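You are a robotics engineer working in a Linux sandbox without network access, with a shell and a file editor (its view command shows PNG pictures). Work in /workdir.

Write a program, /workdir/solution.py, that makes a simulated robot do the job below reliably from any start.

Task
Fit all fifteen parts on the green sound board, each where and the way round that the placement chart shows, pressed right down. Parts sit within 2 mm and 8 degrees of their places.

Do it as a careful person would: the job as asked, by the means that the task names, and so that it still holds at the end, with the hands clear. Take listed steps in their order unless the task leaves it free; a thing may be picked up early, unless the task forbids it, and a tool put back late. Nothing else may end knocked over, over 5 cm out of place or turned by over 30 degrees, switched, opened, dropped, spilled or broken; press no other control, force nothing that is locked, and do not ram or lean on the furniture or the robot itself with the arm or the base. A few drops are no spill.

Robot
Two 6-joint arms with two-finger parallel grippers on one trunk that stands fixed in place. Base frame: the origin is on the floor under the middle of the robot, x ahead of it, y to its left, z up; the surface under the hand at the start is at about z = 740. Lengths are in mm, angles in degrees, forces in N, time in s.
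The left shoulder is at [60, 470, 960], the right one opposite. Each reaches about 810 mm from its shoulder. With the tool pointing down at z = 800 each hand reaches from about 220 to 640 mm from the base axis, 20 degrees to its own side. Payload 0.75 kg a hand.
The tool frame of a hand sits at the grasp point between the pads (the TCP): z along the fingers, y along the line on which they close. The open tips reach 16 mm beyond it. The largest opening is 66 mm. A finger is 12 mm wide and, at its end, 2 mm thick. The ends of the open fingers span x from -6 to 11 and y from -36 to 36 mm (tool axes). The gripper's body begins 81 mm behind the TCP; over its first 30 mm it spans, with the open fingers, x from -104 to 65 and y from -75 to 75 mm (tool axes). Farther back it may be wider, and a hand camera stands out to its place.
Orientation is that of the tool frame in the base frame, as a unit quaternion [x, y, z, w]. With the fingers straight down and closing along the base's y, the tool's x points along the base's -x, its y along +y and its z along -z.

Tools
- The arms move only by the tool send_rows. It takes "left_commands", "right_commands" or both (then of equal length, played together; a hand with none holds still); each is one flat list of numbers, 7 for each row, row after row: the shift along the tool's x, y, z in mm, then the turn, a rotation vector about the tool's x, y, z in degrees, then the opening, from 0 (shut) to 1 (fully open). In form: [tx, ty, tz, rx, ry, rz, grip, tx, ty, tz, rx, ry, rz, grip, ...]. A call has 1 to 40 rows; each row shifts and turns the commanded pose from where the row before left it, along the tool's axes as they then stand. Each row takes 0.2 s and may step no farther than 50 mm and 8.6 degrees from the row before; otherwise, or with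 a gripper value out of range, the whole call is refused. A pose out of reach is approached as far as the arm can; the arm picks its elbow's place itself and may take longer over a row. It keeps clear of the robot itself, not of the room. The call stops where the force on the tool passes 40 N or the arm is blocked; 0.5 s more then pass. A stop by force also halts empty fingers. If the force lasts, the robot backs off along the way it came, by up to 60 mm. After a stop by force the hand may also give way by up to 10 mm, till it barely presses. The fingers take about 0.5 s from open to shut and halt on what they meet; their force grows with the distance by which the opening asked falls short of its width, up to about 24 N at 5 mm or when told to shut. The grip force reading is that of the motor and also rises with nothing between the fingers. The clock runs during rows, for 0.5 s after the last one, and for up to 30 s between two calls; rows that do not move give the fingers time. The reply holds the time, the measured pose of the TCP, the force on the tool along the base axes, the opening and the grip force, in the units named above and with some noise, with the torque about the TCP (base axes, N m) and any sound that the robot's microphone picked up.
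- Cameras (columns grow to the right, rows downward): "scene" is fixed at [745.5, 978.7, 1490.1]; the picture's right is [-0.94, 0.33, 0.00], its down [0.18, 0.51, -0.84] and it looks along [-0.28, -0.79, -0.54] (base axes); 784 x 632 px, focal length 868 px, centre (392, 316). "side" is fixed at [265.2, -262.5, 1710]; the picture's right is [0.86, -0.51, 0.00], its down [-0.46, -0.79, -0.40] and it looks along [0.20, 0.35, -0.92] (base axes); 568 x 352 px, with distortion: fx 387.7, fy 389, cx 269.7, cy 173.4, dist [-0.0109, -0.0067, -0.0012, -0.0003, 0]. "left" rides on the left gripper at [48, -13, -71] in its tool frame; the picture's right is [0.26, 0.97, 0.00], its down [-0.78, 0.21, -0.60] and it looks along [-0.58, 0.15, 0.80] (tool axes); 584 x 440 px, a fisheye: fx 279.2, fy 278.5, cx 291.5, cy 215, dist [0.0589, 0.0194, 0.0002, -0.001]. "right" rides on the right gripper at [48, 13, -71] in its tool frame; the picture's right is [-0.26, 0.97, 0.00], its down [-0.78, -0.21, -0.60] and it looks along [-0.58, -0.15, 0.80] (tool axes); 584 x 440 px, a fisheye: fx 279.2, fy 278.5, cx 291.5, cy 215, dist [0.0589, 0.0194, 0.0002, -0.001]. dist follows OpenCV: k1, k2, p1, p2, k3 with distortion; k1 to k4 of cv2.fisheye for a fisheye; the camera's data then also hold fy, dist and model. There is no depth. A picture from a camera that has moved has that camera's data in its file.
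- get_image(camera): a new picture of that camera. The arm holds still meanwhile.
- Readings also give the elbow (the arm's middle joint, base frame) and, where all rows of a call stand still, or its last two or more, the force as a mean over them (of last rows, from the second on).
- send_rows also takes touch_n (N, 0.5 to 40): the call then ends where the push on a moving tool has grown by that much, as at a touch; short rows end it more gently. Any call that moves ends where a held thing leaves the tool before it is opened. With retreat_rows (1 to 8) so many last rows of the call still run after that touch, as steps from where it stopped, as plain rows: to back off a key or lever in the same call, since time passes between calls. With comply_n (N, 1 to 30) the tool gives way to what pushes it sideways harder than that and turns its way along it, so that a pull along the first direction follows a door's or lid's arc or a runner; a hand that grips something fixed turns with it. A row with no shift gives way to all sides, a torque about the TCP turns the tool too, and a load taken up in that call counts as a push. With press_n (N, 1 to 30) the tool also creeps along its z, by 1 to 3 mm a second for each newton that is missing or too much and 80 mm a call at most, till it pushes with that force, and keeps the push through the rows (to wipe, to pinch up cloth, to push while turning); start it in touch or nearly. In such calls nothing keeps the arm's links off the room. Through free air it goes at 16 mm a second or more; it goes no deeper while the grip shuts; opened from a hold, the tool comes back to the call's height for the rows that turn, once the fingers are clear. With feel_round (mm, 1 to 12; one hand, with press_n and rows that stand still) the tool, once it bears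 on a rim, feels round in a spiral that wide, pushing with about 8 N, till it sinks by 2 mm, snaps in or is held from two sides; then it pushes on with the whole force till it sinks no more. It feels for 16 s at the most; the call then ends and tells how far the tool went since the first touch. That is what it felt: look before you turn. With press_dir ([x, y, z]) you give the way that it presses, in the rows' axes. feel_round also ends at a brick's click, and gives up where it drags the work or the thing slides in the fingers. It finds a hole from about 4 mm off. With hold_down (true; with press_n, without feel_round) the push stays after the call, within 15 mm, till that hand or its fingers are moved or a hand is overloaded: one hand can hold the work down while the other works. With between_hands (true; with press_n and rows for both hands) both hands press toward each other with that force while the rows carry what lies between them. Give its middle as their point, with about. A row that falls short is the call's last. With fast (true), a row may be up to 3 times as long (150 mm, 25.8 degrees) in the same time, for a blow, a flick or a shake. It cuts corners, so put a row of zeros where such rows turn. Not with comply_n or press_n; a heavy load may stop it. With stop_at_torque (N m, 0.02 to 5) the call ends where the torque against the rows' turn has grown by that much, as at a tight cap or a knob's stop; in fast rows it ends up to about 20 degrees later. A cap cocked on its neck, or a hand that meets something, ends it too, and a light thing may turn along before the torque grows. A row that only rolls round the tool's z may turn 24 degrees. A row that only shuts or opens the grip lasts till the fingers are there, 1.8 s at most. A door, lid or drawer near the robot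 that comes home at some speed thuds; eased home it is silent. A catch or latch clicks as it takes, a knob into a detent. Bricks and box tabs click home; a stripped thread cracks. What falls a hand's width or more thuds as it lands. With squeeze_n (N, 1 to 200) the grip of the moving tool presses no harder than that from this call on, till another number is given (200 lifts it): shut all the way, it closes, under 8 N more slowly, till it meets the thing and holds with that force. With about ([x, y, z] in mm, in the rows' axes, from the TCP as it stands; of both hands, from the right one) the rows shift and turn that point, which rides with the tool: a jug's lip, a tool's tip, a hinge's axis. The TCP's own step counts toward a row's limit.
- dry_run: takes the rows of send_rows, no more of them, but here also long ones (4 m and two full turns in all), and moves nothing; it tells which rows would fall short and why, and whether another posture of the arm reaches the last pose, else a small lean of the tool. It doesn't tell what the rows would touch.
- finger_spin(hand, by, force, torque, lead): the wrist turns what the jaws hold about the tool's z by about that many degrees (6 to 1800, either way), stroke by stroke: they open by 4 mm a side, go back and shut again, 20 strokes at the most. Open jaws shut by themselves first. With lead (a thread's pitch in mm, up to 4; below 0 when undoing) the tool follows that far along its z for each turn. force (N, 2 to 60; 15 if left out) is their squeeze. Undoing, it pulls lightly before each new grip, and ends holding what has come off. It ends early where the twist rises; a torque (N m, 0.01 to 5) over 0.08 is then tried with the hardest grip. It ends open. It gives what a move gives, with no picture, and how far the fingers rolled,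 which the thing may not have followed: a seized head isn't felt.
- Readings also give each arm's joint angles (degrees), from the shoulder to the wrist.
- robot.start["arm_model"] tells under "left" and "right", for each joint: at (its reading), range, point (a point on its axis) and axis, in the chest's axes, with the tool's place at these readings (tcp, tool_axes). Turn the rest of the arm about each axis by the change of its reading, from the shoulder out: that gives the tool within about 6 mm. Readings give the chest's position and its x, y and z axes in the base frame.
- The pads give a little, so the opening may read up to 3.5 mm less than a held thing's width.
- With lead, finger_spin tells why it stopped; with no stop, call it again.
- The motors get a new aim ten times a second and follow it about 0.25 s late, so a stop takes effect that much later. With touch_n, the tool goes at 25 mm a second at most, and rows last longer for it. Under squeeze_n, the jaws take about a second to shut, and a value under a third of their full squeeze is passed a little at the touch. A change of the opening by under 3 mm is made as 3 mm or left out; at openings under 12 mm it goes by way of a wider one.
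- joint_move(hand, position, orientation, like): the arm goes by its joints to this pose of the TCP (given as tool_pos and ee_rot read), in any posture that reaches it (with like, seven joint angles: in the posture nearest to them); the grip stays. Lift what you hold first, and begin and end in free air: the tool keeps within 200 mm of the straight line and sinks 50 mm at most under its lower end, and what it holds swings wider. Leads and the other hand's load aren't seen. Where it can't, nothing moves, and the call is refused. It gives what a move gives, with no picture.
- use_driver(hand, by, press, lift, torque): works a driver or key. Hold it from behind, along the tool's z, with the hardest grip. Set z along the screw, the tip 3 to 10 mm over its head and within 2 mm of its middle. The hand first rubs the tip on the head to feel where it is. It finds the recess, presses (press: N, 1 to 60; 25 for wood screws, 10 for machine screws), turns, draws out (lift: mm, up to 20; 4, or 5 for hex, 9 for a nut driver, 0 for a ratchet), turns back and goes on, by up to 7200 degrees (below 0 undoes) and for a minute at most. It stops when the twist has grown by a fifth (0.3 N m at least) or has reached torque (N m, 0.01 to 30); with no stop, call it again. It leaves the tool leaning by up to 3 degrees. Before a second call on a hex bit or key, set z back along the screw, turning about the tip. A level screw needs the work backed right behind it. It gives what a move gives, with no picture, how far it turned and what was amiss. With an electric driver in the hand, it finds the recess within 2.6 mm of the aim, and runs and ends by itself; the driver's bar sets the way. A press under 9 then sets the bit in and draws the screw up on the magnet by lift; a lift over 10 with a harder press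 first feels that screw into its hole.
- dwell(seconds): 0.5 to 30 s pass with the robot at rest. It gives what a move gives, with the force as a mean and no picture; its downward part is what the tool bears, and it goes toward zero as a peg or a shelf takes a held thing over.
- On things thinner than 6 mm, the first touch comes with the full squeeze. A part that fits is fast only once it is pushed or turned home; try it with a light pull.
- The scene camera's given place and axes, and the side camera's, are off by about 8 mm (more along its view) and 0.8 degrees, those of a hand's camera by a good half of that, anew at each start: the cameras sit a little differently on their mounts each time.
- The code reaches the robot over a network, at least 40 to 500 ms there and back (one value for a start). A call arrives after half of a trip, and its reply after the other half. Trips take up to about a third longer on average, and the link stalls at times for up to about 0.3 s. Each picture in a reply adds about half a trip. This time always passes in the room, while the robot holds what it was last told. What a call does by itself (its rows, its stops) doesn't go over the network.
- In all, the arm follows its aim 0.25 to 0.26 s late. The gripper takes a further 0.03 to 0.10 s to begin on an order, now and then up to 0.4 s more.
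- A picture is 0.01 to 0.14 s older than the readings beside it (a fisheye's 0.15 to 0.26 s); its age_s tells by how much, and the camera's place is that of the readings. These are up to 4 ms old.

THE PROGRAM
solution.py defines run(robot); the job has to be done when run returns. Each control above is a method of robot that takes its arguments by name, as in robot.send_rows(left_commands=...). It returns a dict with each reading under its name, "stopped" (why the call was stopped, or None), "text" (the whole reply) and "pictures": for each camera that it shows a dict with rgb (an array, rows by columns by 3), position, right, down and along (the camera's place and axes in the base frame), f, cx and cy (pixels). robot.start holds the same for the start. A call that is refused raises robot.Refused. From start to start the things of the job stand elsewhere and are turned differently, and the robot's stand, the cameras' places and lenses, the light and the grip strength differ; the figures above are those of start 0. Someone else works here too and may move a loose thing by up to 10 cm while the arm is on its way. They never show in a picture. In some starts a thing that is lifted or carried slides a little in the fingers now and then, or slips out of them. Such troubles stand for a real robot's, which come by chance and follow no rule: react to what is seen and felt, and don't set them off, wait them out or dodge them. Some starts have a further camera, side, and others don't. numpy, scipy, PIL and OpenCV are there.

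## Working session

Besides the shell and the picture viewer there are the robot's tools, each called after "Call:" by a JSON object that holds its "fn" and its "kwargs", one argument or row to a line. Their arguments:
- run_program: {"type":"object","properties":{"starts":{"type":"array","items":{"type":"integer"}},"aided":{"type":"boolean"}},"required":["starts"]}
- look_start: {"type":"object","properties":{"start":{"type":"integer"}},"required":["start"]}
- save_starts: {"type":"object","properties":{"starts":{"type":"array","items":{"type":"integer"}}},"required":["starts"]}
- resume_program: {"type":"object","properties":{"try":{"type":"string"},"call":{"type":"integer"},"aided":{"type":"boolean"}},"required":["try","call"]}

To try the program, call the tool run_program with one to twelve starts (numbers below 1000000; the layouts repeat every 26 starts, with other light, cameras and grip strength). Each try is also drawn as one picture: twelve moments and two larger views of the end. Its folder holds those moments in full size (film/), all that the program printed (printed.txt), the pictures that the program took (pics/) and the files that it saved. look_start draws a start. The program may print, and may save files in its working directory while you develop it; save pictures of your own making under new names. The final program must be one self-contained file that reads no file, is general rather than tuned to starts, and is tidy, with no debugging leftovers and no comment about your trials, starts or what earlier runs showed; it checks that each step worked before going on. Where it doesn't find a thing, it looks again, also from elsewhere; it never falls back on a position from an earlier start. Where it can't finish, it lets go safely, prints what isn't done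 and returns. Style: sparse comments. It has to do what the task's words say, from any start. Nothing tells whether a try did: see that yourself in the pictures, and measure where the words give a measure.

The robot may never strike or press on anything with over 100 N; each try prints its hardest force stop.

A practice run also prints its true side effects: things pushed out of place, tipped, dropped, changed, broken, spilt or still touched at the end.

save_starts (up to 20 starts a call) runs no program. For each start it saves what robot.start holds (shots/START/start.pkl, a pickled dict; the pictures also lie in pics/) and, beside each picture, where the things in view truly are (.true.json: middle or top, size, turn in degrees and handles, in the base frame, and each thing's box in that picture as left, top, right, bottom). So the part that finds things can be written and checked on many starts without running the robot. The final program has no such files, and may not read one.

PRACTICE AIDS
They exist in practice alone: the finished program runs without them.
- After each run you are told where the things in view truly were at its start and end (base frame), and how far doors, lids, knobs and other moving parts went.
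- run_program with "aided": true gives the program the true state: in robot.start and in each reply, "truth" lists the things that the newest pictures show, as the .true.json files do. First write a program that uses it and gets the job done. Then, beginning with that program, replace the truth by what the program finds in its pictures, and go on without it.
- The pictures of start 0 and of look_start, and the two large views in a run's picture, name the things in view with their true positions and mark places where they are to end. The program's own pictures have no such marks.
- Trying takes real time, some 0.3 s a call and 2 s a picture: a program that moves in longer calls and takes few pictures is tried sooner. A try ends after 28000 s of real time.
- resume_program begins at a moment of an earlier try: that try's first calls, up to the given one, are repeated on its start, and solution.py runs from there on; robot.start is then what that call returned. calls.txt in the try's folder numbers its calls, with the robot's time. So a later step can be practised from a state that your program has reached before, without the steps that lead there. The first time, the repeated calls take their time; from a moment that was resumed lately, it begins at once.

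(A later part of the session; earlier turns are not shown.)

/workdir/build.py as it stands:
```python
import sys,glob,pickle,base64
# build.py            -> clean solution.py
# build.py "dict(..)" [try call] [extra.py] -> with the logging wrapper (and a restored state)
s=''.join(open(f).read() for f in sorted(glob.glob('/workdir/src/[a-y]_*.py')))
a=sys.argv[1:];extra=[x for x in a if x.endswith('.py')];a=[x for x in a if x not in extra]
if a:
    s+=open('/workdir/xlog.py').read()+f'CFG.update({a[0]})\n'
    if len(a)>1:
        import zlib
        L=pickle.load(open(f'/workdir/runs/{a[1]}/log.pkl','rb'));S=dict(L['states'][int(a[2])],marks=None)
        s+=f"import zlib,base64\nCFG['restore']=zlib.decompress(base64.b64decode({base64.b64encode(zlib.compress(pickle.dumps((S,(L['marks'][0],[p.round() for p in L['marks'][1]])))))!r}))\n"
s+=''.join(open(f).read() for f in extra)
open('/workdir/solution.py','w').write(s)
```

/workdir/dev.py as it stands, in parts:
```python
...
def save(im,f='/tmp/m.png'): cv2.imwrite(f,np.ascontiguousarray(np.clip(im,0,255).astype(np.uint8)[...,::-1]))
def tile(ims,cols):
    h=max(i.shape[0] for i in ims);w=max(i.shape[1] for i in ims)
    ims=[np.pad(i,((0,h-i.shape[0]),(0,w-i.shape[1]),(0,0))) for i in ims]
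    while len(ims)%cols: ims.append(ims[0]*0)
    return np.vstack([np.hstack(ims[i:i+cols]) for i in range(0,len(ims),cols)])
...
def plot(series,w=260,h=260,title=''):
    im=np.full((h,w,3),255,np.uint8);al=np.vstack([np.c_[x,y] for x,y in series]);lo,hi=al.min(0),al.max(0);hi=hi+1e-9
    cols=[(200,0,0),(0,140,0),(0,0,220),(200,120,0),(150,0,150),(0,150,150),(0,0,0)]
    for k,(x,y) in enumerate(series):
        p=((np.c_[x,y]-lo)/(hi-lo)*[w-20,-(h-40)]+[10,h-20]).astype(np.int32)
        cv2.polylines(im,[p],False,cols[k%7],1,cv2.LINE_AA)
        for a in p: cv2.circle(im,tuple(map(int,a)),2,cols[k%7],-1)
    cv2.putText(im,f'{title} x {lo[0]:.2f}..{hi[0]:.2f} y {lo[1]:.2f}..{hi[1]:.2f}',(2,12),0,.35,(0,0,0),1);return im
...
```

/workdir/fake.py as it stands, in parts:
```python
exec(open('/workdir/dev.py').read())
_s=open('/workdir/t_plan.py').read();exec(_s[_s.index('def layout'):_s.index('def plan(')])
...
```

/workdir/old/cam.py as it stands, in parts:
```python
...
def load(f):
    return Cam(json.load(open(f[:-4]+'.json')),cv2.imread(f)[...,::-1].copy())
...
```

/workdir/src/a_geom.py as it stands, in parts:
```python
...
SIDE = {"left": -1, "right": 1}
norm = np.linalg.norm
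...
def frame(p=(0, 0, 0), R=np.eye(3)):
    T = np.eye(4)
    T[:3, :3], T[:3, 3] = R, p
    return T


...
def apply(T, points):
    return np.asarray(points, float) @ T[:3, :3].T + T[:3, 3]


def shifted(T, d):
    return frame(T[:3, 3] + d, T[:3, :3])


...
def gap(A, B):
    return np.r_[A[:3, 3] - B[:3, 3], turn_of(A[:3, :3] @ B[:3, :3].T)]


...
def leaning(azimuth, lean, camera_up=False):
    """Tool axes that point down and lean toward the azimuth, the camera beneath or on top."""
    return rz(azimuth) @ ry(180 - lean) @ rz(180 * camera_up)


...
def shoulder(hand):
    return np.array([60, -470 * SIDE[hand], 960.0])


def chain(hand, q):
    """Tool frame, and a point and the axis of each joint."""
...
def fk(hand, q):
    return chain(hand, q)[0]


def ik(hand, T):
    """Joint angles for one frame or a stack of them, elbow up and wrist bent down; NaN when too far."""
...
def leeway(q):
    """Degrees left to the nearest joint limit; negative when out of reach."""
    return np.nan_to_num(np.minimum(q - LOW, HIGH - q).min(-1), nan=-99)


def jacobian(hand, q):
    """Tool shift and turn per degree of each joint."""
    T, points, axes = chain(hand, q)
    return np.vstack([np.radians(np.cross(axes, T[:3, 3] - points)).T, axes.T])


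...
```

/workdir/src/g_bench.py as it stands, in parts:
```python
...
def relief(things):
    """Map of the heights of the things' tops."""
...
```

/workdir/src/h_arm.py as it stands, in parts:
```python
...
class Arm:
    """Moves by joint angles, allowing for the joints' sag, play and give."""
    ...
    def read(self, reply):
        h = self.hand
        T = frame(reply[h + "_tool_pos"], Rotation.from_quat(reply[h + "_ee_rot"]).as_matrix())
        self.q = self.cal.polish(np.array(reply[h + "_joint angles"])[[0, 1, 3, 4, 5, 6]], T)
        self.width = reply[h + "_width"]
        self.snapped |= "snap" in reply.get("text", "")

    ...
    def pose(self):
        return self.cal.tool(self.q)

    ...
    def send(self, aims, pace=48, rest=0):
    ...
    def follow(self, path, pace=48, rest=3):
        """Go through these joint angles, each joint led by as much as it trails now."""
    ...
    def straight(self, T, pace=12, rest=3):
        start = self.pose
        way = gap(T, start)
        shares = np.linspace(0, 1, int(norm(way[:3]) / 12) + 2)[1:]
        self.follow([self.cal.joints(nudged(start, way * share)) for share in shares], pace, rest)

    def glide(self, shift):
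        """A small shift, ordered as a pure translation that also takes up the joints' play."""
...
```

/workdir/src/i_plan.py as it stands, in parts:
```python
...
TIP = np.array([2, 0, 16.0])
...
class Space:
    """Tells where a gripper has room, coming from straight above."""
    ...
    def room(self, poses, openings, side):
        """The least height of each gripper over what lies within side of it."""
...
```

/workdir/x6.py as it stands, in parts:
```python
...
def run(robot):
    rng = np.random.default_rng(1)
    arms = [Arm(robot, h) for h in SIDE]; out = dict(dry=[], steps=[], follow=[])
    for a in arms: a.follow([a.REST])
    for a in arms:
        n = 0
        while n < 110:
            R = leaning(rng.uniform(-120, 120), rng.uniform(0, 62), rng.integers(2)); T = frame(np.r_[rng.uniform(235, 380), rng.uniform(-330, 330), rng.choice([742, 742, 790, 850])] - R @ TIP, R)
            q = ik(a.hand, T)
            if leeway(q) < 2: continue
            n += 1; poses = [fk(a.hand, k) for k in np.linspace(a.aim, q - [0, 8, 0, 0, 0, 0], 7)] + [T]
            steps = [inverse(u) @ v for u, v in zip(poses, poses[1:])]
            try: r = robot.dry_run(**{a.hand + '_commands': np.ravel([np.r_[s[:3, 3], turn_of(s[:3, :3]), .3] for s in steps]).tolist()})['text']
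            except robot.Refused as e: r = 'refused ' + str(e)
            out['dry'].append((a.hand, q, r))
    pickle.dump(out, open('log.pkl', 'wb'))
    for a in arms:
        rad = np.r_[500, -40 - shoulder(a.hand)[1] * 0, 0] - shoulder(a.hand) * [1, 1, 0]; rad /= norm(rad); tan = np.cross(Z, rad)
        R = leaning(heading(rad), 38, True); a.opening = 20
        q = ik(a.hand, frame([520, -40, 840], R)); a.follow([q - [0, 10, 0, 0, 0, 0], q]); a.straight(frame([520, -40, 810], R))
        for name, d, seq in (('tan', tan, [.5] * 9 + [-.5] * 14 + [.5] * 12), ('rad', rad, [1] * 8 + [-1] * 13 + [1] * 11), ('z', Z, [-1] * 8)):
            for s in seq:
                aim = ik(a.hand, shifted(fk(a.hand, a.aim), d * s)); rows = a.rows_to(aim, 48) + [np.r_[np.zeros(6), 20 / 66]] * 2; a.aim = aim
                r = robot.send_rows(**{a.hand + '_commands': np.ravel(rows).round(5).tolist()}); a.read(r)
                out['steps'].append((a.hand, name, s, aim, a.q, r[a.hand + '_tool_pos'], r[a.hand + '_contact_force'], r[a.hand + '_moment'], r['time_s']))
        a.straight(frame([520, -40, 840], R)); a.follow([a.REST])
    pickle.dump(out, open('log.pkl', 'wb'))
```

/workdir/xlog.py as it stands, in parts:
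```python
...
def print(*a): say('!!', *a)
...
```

```bash
cd /workdir && sed -i 's/R = leaning(heading(rad), 38, True)/R = leaning(heading(rad) + 15, 38, False)/' x6.py && python build.py x6.py
```

```text
(no output)
```

Call:
{"fn": "run_program", "kwargs": {
  "starts": [2,22],
  "aided": true
}}

```text
start 2: the program ran to its end; ended at 299 s after 380 calls; force stops 0; side effects: none; picture: runs/028_start2/film.png
truly, at the start (base frame, mm): buzzer middle [429.0, -76.0, 748.0], turned 91.0 degrees; power jack middle [321.0, -40.0, 745.0], turned -138.0 degrees; relay middle [383.0, 216.0, 748.0], turned -83.0 degrees; terminal block middle [617.0, 286.0, 746.0], turned -168.0 degrees; terminal block middle [567.0, 314.0, 746.0], turned 68.0 degrees; film capacitor middle [340.0, -1.0, 744.0], turned 81.0 degrees; choke coil middle [621.0, -319.0, 747.0], turned 157.0 degrees; volume control middle [519.0, 256.0, 747.0], turned 25.0 degrees; audio transformer middle [499.0, -336.0, 749.0], turned 144.0 degrees; small capacitor middle [580.0, 108.0, 746.0], turned -179.0 degrees; small capacitor middle [639.0, 66.0, 746.0], turned 62.0 degrees; voice module middle [639.0, -218.0, 762.0], turned -90.0 degrees; large capacitor middle [436.0, 306.0, 749.0], turned -62.0 degrees; large capacitor middle [302.0, -204.0, 749.0], turned -30.0 degrees; amplifier module middle [424.0, -154.0, 747.0], turned 31.0 degrees; pink parts tray middle [522.0, 170.0, 746.0], turned -90.0 degrees
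truly, at the end (base frame, mm): buzzer middle [429.0, -76.0, 748.0], turned 91.0 degrees; power jack middle [321.0, -40.0, 745.0], turned -138.0 degrees; relay middle [383.0, 216.0, 748.0], turned -83.0 degrees; terminal block middle [617.0, 286.0, 746.0], turned -168.0 degrees; terminal block middle [567.0, 314.0, 746.0], turned 68.0 degrees; film capacitor middle [340.0, -1.0, 744.0], turned 81.0 degrees; choke coil middle [621.0, -319.0, 747.0], turned 157.0 degrees; volume control middle [519.0, 256.0, 747.0], turned 25.0 degrees; audio transformer middle [499.0, -336.0, 749.0], turned 144.0 degrees; small capacitor middle [580.0, 108.0, 746.0], turned -179.0 degrees; small capacitor middle [639.0, 66.0, 746.0], turned 62.0 degrees; voice module middle [639.0, -218.0, 762.0], turned -90.0 degrees; large capacitor middle [436.0, 306.0, 749.0], turned -62.0 degrees; large capacitor middle [302.0, -204.0, 749.0], turned -30.0 degrees; amplifier module middle [424.0, -154.0, 747.0], turned 31.0 degrees; clear key middle [456.0, 450.0, 755.0], turned -16.0 degrees

start 22: the program ran to its end; ended at 367 s after 380 calls; force stops 0; side effects: none; picture: runs/028_start22/film.png
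truly, at the start (base frame, mm): buzzer middle [585.0, -89.0, 749.0], turned 162.0 degrees; power jack middle [666.0, -527.0, 745.0], turned 144.0 degrees; relay middle [320.0, -315.0, 748.0], turned 46.0 degrees; terminal block middle [481.0, 102.0, 746.0], turned 157.0 degrees; terminal block middle [381.0, -224.0, 746.0], turned 175.0 degrees; film capacitor middle [539.0, -514.0, 744.0], turned 80.0 degrees; choke coil middle [613.0, -209.0, 747.0], turned -170.0 degrees; volume control middle [362.0, 30.0, 747.0], turned 105.0 degrees; audio transformer middle [616.0, -541.0, 749.0], turned 139.0 degrees; small capacitor middle [571.0, 98.0, 746.0], turned -162.0 degrees; small capacitor middle [296.0, -391.0, 746.0], turned -179.0 degrees; voice module middle [588.0, -435.0, 762.0], turned -90.0 degrees; large capacitor middle [476.0, -336.0, 749.0], turned -174.0 degrees; large capacitor middle [402.0, -172.0, 749.0], turned 158.0 degrees; amplifier module middle [347.0, -523.0, 747.0], turned 83.0 degrees; minus key middle [456.0, 200.0, 755.0], turned -109.0 degrees
truly, at the end (base frame, mm): buzzer middle [585.0, -89.0, 749.0], turned 162.0 degrees; power jack middle [666.0, -527.0, 745.0], turned 144.0 degrees; relay middle [320.0, -315.0, 748.0], turned 46.0 degrees; terminal block middle [481.0, 102.0, 746.0], turned 157.0 degrees; terminal block middle [381.0, -224.0, 746.0], turned 175.0 degrees; film capacitor middle [539.0, -514.0, 744.0], turned 80.0 degrees; choke coil middle [613.0, -209.0, 747.0], turned -170.0 degrees; volume control middle [362.0, 30.0, 747.0], turned 105.0 degrees; audio transformer middle [616.0, -541.0, 749.0], turned 139.0 degrees; small capacitor middle [571.0, 98.0, 746.0], turned -162.0 degrees; small capacitor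 middle [296.0, -391.0, 746.0], turned -179.0 degrees; voice module middle [588.0, -435.0, 762.0], turned -90.0 degrees; large capacitor middle [476.0, -336.0, 749.0], turned -174.0 degrees; large capacitor middle [402.0, -172.0, 749.0], turned 158.0 degrees; amplifier module middle [347.0, -523.0, 747.0], turned 83.0 degrees; talking calculator middle [522.0, 400.0, 763.0], turned -90.0 degrees
```

```bash
cd /workdir && export OMP_NUM_THREADS=1 && cat > /tmp/a.py <<'E'
exec(open('/workdir/dev.py').read())
import re
ims=[]
for s in (2,22):
    L=pickle.load(open(f'runs/028_start{s}/log.pkl','rb'))
    for h in SIDE:
        S=[r for r in L['steps'] if r[0]==h]
        for name in ('tan','rad'):
            R=[r for r in S if r[1]==name];A=np.array([fk(h,r[3])[:3,3] for r in R]);P=np.array([r[5] for r in R]);d=A[3]-A[0];d/=norm(d)
            o=np.cross(Z,d);x=(A-A[0])@d
            ims.append(plot([(x,(P-P[0])@d),(x,(P-P[0])@o),(x,(P-P[0])@Z)],250,230,f'{s}{h[0]} {name}'))
save(tile(ims,4))
c=collections.Counter(re.sub(r'[-\d.]+','#',r[2])[:260] for r in L['dry']);
for k,v in c.most_common(6): print(v,k)
E
python /tmp/a.py
```

```text
182 every row is in reach
14 left hand would fall short: row # (row #: the arm would meet the robot's body; short by # mm and # degrees; no clear posture reaches the last pose from here; it does with the tool turned by [#, #, #] degrees about the base axes)
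10 right hand would fall short: row # (row #: the arm would meet the robot's body; short by # mm and # degrees; no clear posture reaches the last pose from here; it does with the tool turned by [#, #, #] degrees about the base axes)
5 left hand would fall short: row #, # (row #: the arm would meet the robot's body; short by # mm and # degrees; no clear posture reaches the last pose from here; it does with the tool turned by [#, #, #] degrees about the base axes)
3 right hand would fall short: row #, # (row #: the arm would meet the robot's body; short by # mm and # degrees; no clear posture reaches the last pose from here)
2 left hand would fall short: row #, # (row #: the arm would meet the robot's body; short by # mm and # degrees; no clear posture reaches the last pose from here)
```

View /tmp/m.png

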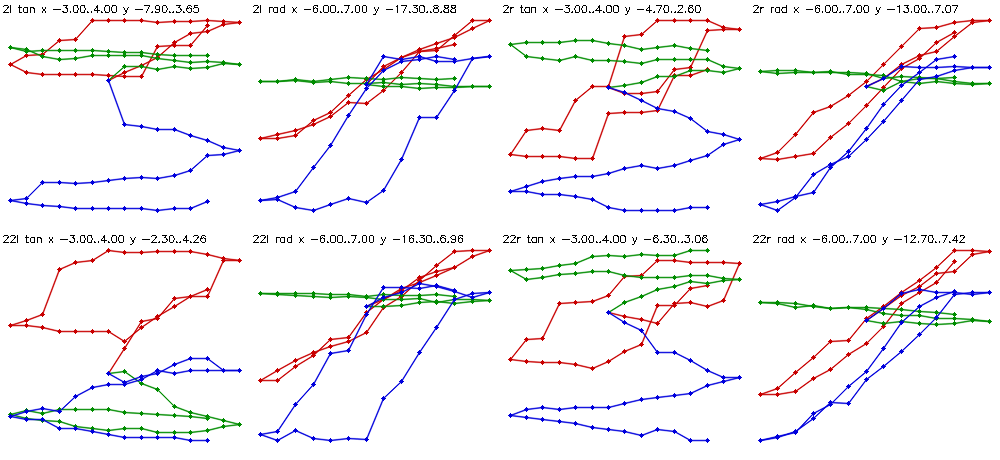

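```bash
cd /workdir && export OMP_NUM_THREADS=1 && cat > /tmp/a.py <<'E'
exec(open('/workdir/dev.py').read())
for s in (2,22):
    L=pickle.load(open(f'runs/028_start{s}/log.pkl','rb'))
    for h in SIDE:
        R=[r for r in L['steps'] if r[0]==h and r[1]=='tan'];A=np.array([r[3] for r in R]);Q=np.array([r[4] for r in R]);P=np.array([r[5] for r in R]);d=fk(h,A[3])[:3,3]-fk(h,A[0])[:3,3];d/=norm(d)
        print(s,h,'per step deg',(A[1]-A[0]).round(3).tolist())
        print(' '.join(f'{x:.1f}' for x in np.diff(P@d)))
        print(' q1',' '.join(f'{x*100:.0f}' for x in np.diff(Q[:,0])))
        print(' q4',' '.join(f'{x*100:.0f}' for x in np.diff(Q[:,3])))
L=pickle.load(open(f'runs/028_start2/log.pkl','rb'))
rows=[]
for h,q,t in L['dry']:
    T,j,_=chain(h,q);P=apply(T,Space.POINTS+20*Space.SPREAD);P=np.vstack([P,np.linspace(j[2],j[3],10)])
    rows.append((t.startswith('every') or 'row 7' not in t and ', 7' not in t,P,h,q,t))
best=[]
for x0 in range(180,300,5):
  for z0 in range(760,860,5):
    d=np.array([norm(np.maximum(np.c_[r[1][:,0]-x0,r[1][:,2]-z0],0),axis=1).min()-0 for r in rows]);ok=np.array([r[0] for r in rows])
    for m in range(1,60,3): best.append((((d>m)!=ok).sum(),x0,z0,m,((d>m)&~ok).sum()))
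print(sorted(best)[:8],ok.sum(),len(ok))
E
python /tmp/a.py
```

```text
2 left per step deg [-0.05, -0.004, 0.008, 0.045, -0.018, -0.077]
0.4 0.4 0.5 0.9 0.6 0.1 0.5 0.1 0.1 0.1 -0.1 -0.0 -0.0 0.1 0.0 0.0 -0.0 -1.2 -0.1 -0.9 -0.0 -0.6 -0.5 -0.1 -0.0 0.0 0.0 -0.1 -0.1 0.0 1.8 0.1 0.0 1.2
 q1 -4 -4 -5 -9 -4 -2 -8 -1 -1 2 -2 2 -1 1 -0 0 -0 12 1 16 3 5 5 1 -0 -0 0 -1 0 -1 -20 -1 -0 -11
 q4 5 0 4 7 -12 11 19 0 -1 -14 8 0 0 -8 -0 -2 -0 -9 0 -51 -23 -0 -4 -1 -1 -0 0 8 2 3 25 1 2 8
2 right per step deg [0.056, -0.008, 0.016, -0.046, -0.03, 0.085]
-0.2 -0.0 0.1 0.8 0.1 1.4 0.1 -0.0 0.1 0.3 0.0 0.0 0.0 -0.6 -0.1 -1.9 0.0 -0.6 -1.1 0.1 -0.1 -0.9 -0.1 0.0 0.0 -0.1 0.0 1.7 0.1 0.0 0.1 1.3 0.0 0.2
 q1 -2 1 1 6 1 16 4 0 -3 5 0 0 1 -8 -0 -18 0 -8 -12 2 -2 -10 -1 0 -0 -3 0 19 1 0 1 14 0 4
 q4 5 -3 -19 16 3 -27 -10 2 11 -12 1 1 -1 13 3 -1 0 33 5 -19 15 -6 1 1 -0 13 0 -18 -0 -1 0 -21 -1 5
22 left per step deg [-0.05, -0.003, 0.006, 0.046, -0.017, -0.077]
0.8 1.0 0.1 0.7 0.1 0.0 1.2 0.0 0.1 0.2 0.1 0.0 0.0 -0.0 0.0 0.1 -0.4 -0.1 -0.2 -1.6 -0.2 -0.2 -0.0 -0.1 -0.2 0.0 -0.0 0.0 -0.3 0.5 0.4 0.4 0.4 0.2
 q1 -4 -9 -0 -10 -2 -0 -10 -3 -1 -1 -1 0 3 0 0 -1 6 0 2 15 3 4 -1 1 -0 0 0 -0 1 -5 -4 -4 -3 -3
 q4 -21 7 -1 26 1 1 1 13 1 1 1 -0 -12 -1 -2 1 -18 2 -5 -11 -5 -15 11 0 15 0 0 -0 9 3 5 4 2 5
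22 right per step deg [0.056, -0.008, 0.015, -0.049, -0.03, 0.087]
-0.2 -0.1 -0.2 1.0 0.1 -0.2 0.3 1.8 0.1 -0.0 0.0 0.1 0.0 -0.7 -0.1 -0.9 -0.3 -0.1 -0.1 -1.7 -0.1 -1.0 -0.1 -0.1 -0.0 -0.1 -0.2 0.4 0.5 0.4 1.9 0.0 0.8 0.1
 q1 -2 1 -1 11 -0 -2 3 19 1 0 -0 -0 0 -8 -1 -10 -3 -1 -1 -16 -4 -10 1 -1 -0 -1 -2 3 3 4 24 0 9 2
 q4 6 -25 10 -9 -1 2 -14 -7 2 -1 5 4 0 11 2 7 4 -1 0 9 10 10 -11 1 1 1 -11 -1 17 -2 -37 1 -17 -0
[(np.int64(9), 180, 825, 1, np.int64(1)), (np.int64(11), 180, 820, 4, np.int64(3)), (np.int64(11), 180, 825, 4, np.int64(1)), (np.int64(12), 180, 830, 1, np.int64(1)), (np.int64(14), 180, 805, 4, np.int64(7)), (np.int64(14), 180, 815, 4, np.int64(6)), (np.int64(14), 180, 820, 1, np.int64(6)), (np.int64(14), 180, 835, 1, np.int64(0))] 185 220
```

```bash
cd /workdir && export OMP_NUM_THREADS=1 && cat > /tmp/a.py <<'E'
exec(open('/workdir/dev.py').read())
import re
L=pickle.load(open(f'runs/028_start2/log.pkl','rb'))
rows=[]
for h,q,t in L['dry']+[('left',np.array([75.45,49.55,81.21,-54.6,31.16,-92.14]),'row 7')]:
    T,j,_=chain(h,q);P=apply(T,Space.POINTS+20*Space.SPREAD)
    rows.append((t.startswith('every') or not re.search(r'row [\d, ]*7',t),P,h,q,t,j))
ok=np.array([r[0] for r in rows]);best=[]
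for x0 in range(140,230,5):
  for z0 in range(780,900,5):
    b=np.array([((r[1][:,0]<x0)&(r[1][:,2]<z0)).any() for r in rows]);best.append((int((~b&~ok).sum()*3+(b&ok).sum()),x0,z0,int((~b&~ok).sum()),int((b&ok).sum())))
print(sorted(best)[:8],(~ok).sum())
_,x0,z0,_,_=sorted(best)[0]
for r in rows:
    b=((r[1][:,0]<x0)&(r[1][:,2]<z0)).any()
    if b==r[0] or r is rows[-1]: print(r[0],b,r[3].round(),'wrist',r[5][3].round(),re.findall(r'short by [\d.]+',r[4]))
E
python /tmp/a.py
```

```text
[(4, 170, 835, 0, 4), (5, 165, 840, 1, 2), (5, 170, 830, 1, 2), (5, 170, 840, 0, 5), (7, 170, 845, 0, 7), (7, 175, 830, 1, 4), (8, 165, 835, 2, 2), (8, 175, 835, 0, 8)] 36
True True [ 78.  31. 121. -53.  67. 152.] wrist [131. 129. 922.] []
True True [ 81.  21. 120. -49.  72. -37.] wrist [115. 124. 985.] []
True True [  73.   48.   75.  -11.   16. -166.] wrist [207.  22. 952.] []
True True [ 78.  58.  60. -36.  45.  72.] wrist [176.  68. 924.] []
False True [ 75.  50.  81. -55.  31. -92.] wrist [184.  -8. 913.] []
```

```bash
cd /workdir
cat > x7.py <<'E'

import pickle
def nudge(self, shift, w):
    J = self.cal.base[:3, :3] @ jacobian(self.hand, self.q + self.cal.zeros)[:3]; w = np.array(w, float)
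    dq = w * (J.T @ np.linalg.solve(J * w @ J.T + .02 * np.eye(3), shift))
    dq[1] = max(dq[1], 0)
    slack = np.where(abs(dq) > .02, np.sign(dq) * self.PLAY * .9, self.slack); slack = np.where(slack * self.slack > 0, np.where(abs(slack) > abs(self.slack), slack, self.slack), slack)
    aim = self.aim + dq + slack - self.slack; self.slack = slack
    self.send([aim], rest=2)
def lower2(self, point, target, v):
    waits = 0; out = self.pose[:3, 3] - shoulder(self.hand); out[2] = 0; out /= norm(out)
    for n in range(20):
        miss = target - apply(self.pose, point)
        if miss[2] > -.35: break
        drop = min(-miss[2], max(-.42 * miss[2], .9)); side = .65 * miss * [1, 1, 0]
        if v and miss[2] > -3.2 and norm(miss[:2]) > .6 and waits < 5: drop, waits = 0, waits + 1
        if v in (1, 2):
            drop = min(max(drop, -1.7 * side @ out), -miss[2]); side += out * max(-side @ out - drop / 1.7, 0)
        if v == 3: nudge(self, side - drop * Z, [.1, 1, 0, 2, 2, 0])
        elif v == 4: nudge(self, side - drop * Z, [1, 1, 0, 1, 1, 0])
        else: self.glide(side - drop * Z)
    e = apply(self.pose, point) - target
    return n, e @ out, e @ np.cross(Z, out), e[2]
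def run(robot):
    rng = np.random.default_rng(1); out = []
    arms = [Arm(robot, h) for h in SIDE]
    for a in arms: a.follow([a.REST])
    try:
        for a in arms:
            a.opening = 20
            for k in range(7):
                while True:
                    T = frame([rng.uniform(430, 570), rng.uniform(-90, 50), 810], leaning(rng.uniform(-100, 100), rng.uniform(30, 52), rng.integers(2))); q = ik(a.hand, T)
                    if leeway(q) > 4 and leeway(ik(a.hand, shifted(T, 45 * Z))) > 3 and Space(relief([])).room(T[None], 20, 1)[0] > 45: break
                up = np.array([0, 12, 0, 0, 0, 0]); a.follow([a.q - up, q - up])
                rad = T[:3, 3] - shoulder(a.hand); rad[2] = 0; rad /= norm(rad)
                for v in range(5):
                    a.straight(shifted(T, 32 * Z), 24, 1); a.straight(shifted(T, 9 * Z - 2.5 * rad * (v == 2)), rest=4)
                    r = lower2(a, TIP, apply(T, TIP), v); out.append((v, *r, norm(gap(a.pose, T)[3:]), *q))
            a.follow([a.q - up, a.REST])
    finally: pickle.dump(np.array(out), open('log.pkl', 'wb'))
E
python build.py x7.py
```

```text
(no output)
```

Call:
{"fn": "run_program", "kwargs": {
  "starts": [2,22],
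  "aided": true
}}

```text
start 2: the program ran to its end; ended at 970 s after 575 calls; force stops 0; side effects: none; picture: runs/029_start2/film.png
truly, at the start (base frame, mm): buzzer middle [429.0, -76.0, 748.0], turned 91.0 degrees; power jack middle [321.0, -40.0, 745.0], turned -138.0 degrees; relay middle [383.0, 216.0, 748.0], turned -83.0 degrees; terminal block middle [617.0, 286.0, 746.0], turned -168.0 degrees; terminal block middle [567.0, 314.0, 746.0], turned 68.0 degrees; film capacitor middle [340.0, -1.0, 744.0], turned 81.0 degrees; choke coil middle [621.0, -319.0, 747.0], turned 157.0 degrees; volume control middle [519.0, 256.0, 747.0], turned 25.0 degrees; audio transformer middle [499.0, -336.0, 749.0], turned 144.0 degrees; small capacitor middle [580.0, 108.0, 746.0], turned -179.0 degrees; small capacitor middle [639.0, 66.0, 746.0], turned 62.0 degrees; voice module middle [639.0, -218.0, 762.0], turned -90.0 degrees; large capacitor middle [436.0, 306.0, 749.0], turned -62.0 degrees; large capacitor middle [302.0, -204.0, 749.0], turned -30.0 degrees; amplifier module middle [424.0, -154.0, 747.0], turned 31.0 degrees; pink parts tray middle [522.0, 170.0, 746.0], turned -90.0 degrees
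truly, at the end (base frame, mm): buzzer middle [429.0, -76.0, 748.0], turned 91.0 degrees; power jack middle [321.0, -40.0, 745.0], turned -138.0 degrees; relay middle [383.0, 216.0, 748.0], turned -83.0 degrees; terminal block middle [617.0, 286.0, 746.0], turned -168.0 degrees; terminal block middle [567.0, 314.0, 746.0], turned 68.0 degrees; film capacitor middle [340.0, -1.0, 744.0], turned 81.0 degrees; choke coil middle [621.0, -319.0, 747.0], turned 157.0 degrees; volume control middle [519.0, 256.0, 747.0], turned 25.0 degrees; audio transformer middle [499.0, -336.0, 749.0], turned 144.0 degrees; small capacitor middle [580.0, 108.0, 746.0], turned -179.0 degrees; small capacitor middle [639.0, 66.0, 746.0], turned 62.0 degrees; voice module middle [639.0, -218.0, 762.0], turned -90.0 degrees; large capacitor middle [436.0, 306.0, 749.0], turned -62.0 degrees; large capacitor middle [302.0, -204.0, 749.0], turned -30.0 degrees; amplifier module middle [424.0, -154.0, 747.0], turned 31.0 degrees; clear key middle [456.0, 450.0, 755.0], turned -16.0 degrees

start 22: the program ran to its end; ended at 1071 s after 574 calls; force stops 0; side effects: none; picture: runs/029_start22/film.png
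truly, at the start (base frame, mm): buzzer middle [585.0, -89.0, 749.0], turned 162.0 degrees; power jack middle [666.0, -527.0, 745.0], turned 144.0 degrees; relay middle [320.0, -315.0, 748.0], turned 46.0 degrees; terminal block middle [481.0, 102.0, 746.0], turned 157.0 degrees; terminal block middle [381.0, -224.0, 746.0], turned 175.0 degrees; film capacitor middle [539.0, -514.0, 744.0], turned 80.0 degrees; choke coil middle [613.0, -209.0, 747.0], turned -170.0 degrees; volume control middle [362.0, 30.0, 747.0], turned 105.0 degrees; audio transformer middle [616.0, -541.0, 749.0], turned 139.0 degrees; small capacitor middle [571.0, 98.0, 746.0], turned -162.0 degrees; small capacitor middle [296.0, -391.0, 746.0], turned -179.0 degrees; voice module middle [588.0, -435.0, 762.0], turned -90.0 degrees; large capacitor middle [476.0, -336.0, 749.0], turned -174.0 degrees; large capacitor middle [402.0, -172.0, 749.0], turned 158.0 degrees; amplifier module middle [347.0, -523.0, 747.0], turned 83.0 degrees; minus key middle [456.0, 200.0, 755.0], turned -109.0 degrees
truly, at the end (base frame, mm): buzzer middle [585.0, -89.0, 749.0], turned 162.0 degrees; power jack middle [666.0, -527.0, 745.0], turned 144.0 degrees; relay middle [320.0, -315.0, 748.0], turned 46.0 degrees; terminal block middle [481.0, 102.0, 746.0], turned 157.0 degrees; terminal block middle [381.0, -224.0, 746.0], turned 175.0 degrees; film capacitor middle [539.0, -514.0, 744.0], turned 80.0 degrees; choke coil middle [613.0, -209.0, 747.0], turned -170.0 degrees; volume control middle [362.0, 30.0, 747.0], turned 105.0 degrees; audio transformer middle [616.0, -541.0, 749.0], turned 139.0 degrees; small capacitor middle [571.0, 98.0, 746.0], turned -162.0 degrees; small capacitor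 middle [296.0, -391.0, 746.0], turned -179.0 degrees; voice module middle [588.0, -435.0, 762.0], turned -90.0 degrees; large capacitor middle [476.0, -336.0, 749.0], turned -174.0 degrees; large capacitor middle [402.0, -172.0, 749.0], turned 158.0 degrees; amplifier module middle [347.0, -523.0, 747.0], turned 83.0 degrees; talking calculator middle [522.0, 400.0, 763.0], turned -90.0 degrees
```

```bash
cd /workdir && python -c "
import pickle,numpy as np
np.set_printoptions(precision=2,suppress=True,linewidth=200)
A=np.vstack([pickle.load(open(f'runs/029_start{s}/log.pkl','rb')) for s in (2,22)])
for v in range(5):
    a=A[A[:,0]==v];r=np.hypot(a[:,2],a[:,3]);print(v,'n',a[:,1].mean().round(1),'mean',a[:,2:5].mean(0),'rms',np.sqrt((a[:,2:5]**2).mean(0)),'rot',a[:,5].mean().round(2),a[:,5].max().round(2),'r pct',np.percentile(r,[50,75,90,100]))
"
```

```text
0 n 5.3 mean [-0.38 -0.12 -0.39] rms [0.77 0.65 0.62] rot 0.43 0.83 r pct [0.88 1.14 1.48 2.33]
1 n 6.2 mean [-0.21  0.06 -0.33] rms [0.46 0.59 0.71] rot 0.42 0.91 r pct [0.62 0.83 1.05 1.67]
2 n 6.8 mean [-0.19 -0.25 -0.46] rms [0.58 0.58 0.8 ] rot 0.36 0.75 r pct [0.59 1.08 1.27 1.65]
3 n 6.0 mean [-0.5   0.07 -0.4 ] rms [0.85 0.72 0.72] rot 0.81 2.33 r pct [0.83 1.41 1.67 2.33]
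4 n 5.5 mean [-0.75  0.06 -0.36] rms [1.11 0.62 0.63] rot 0.72 1.42 r pct [0.81 1.59 2.19 2.67]
```

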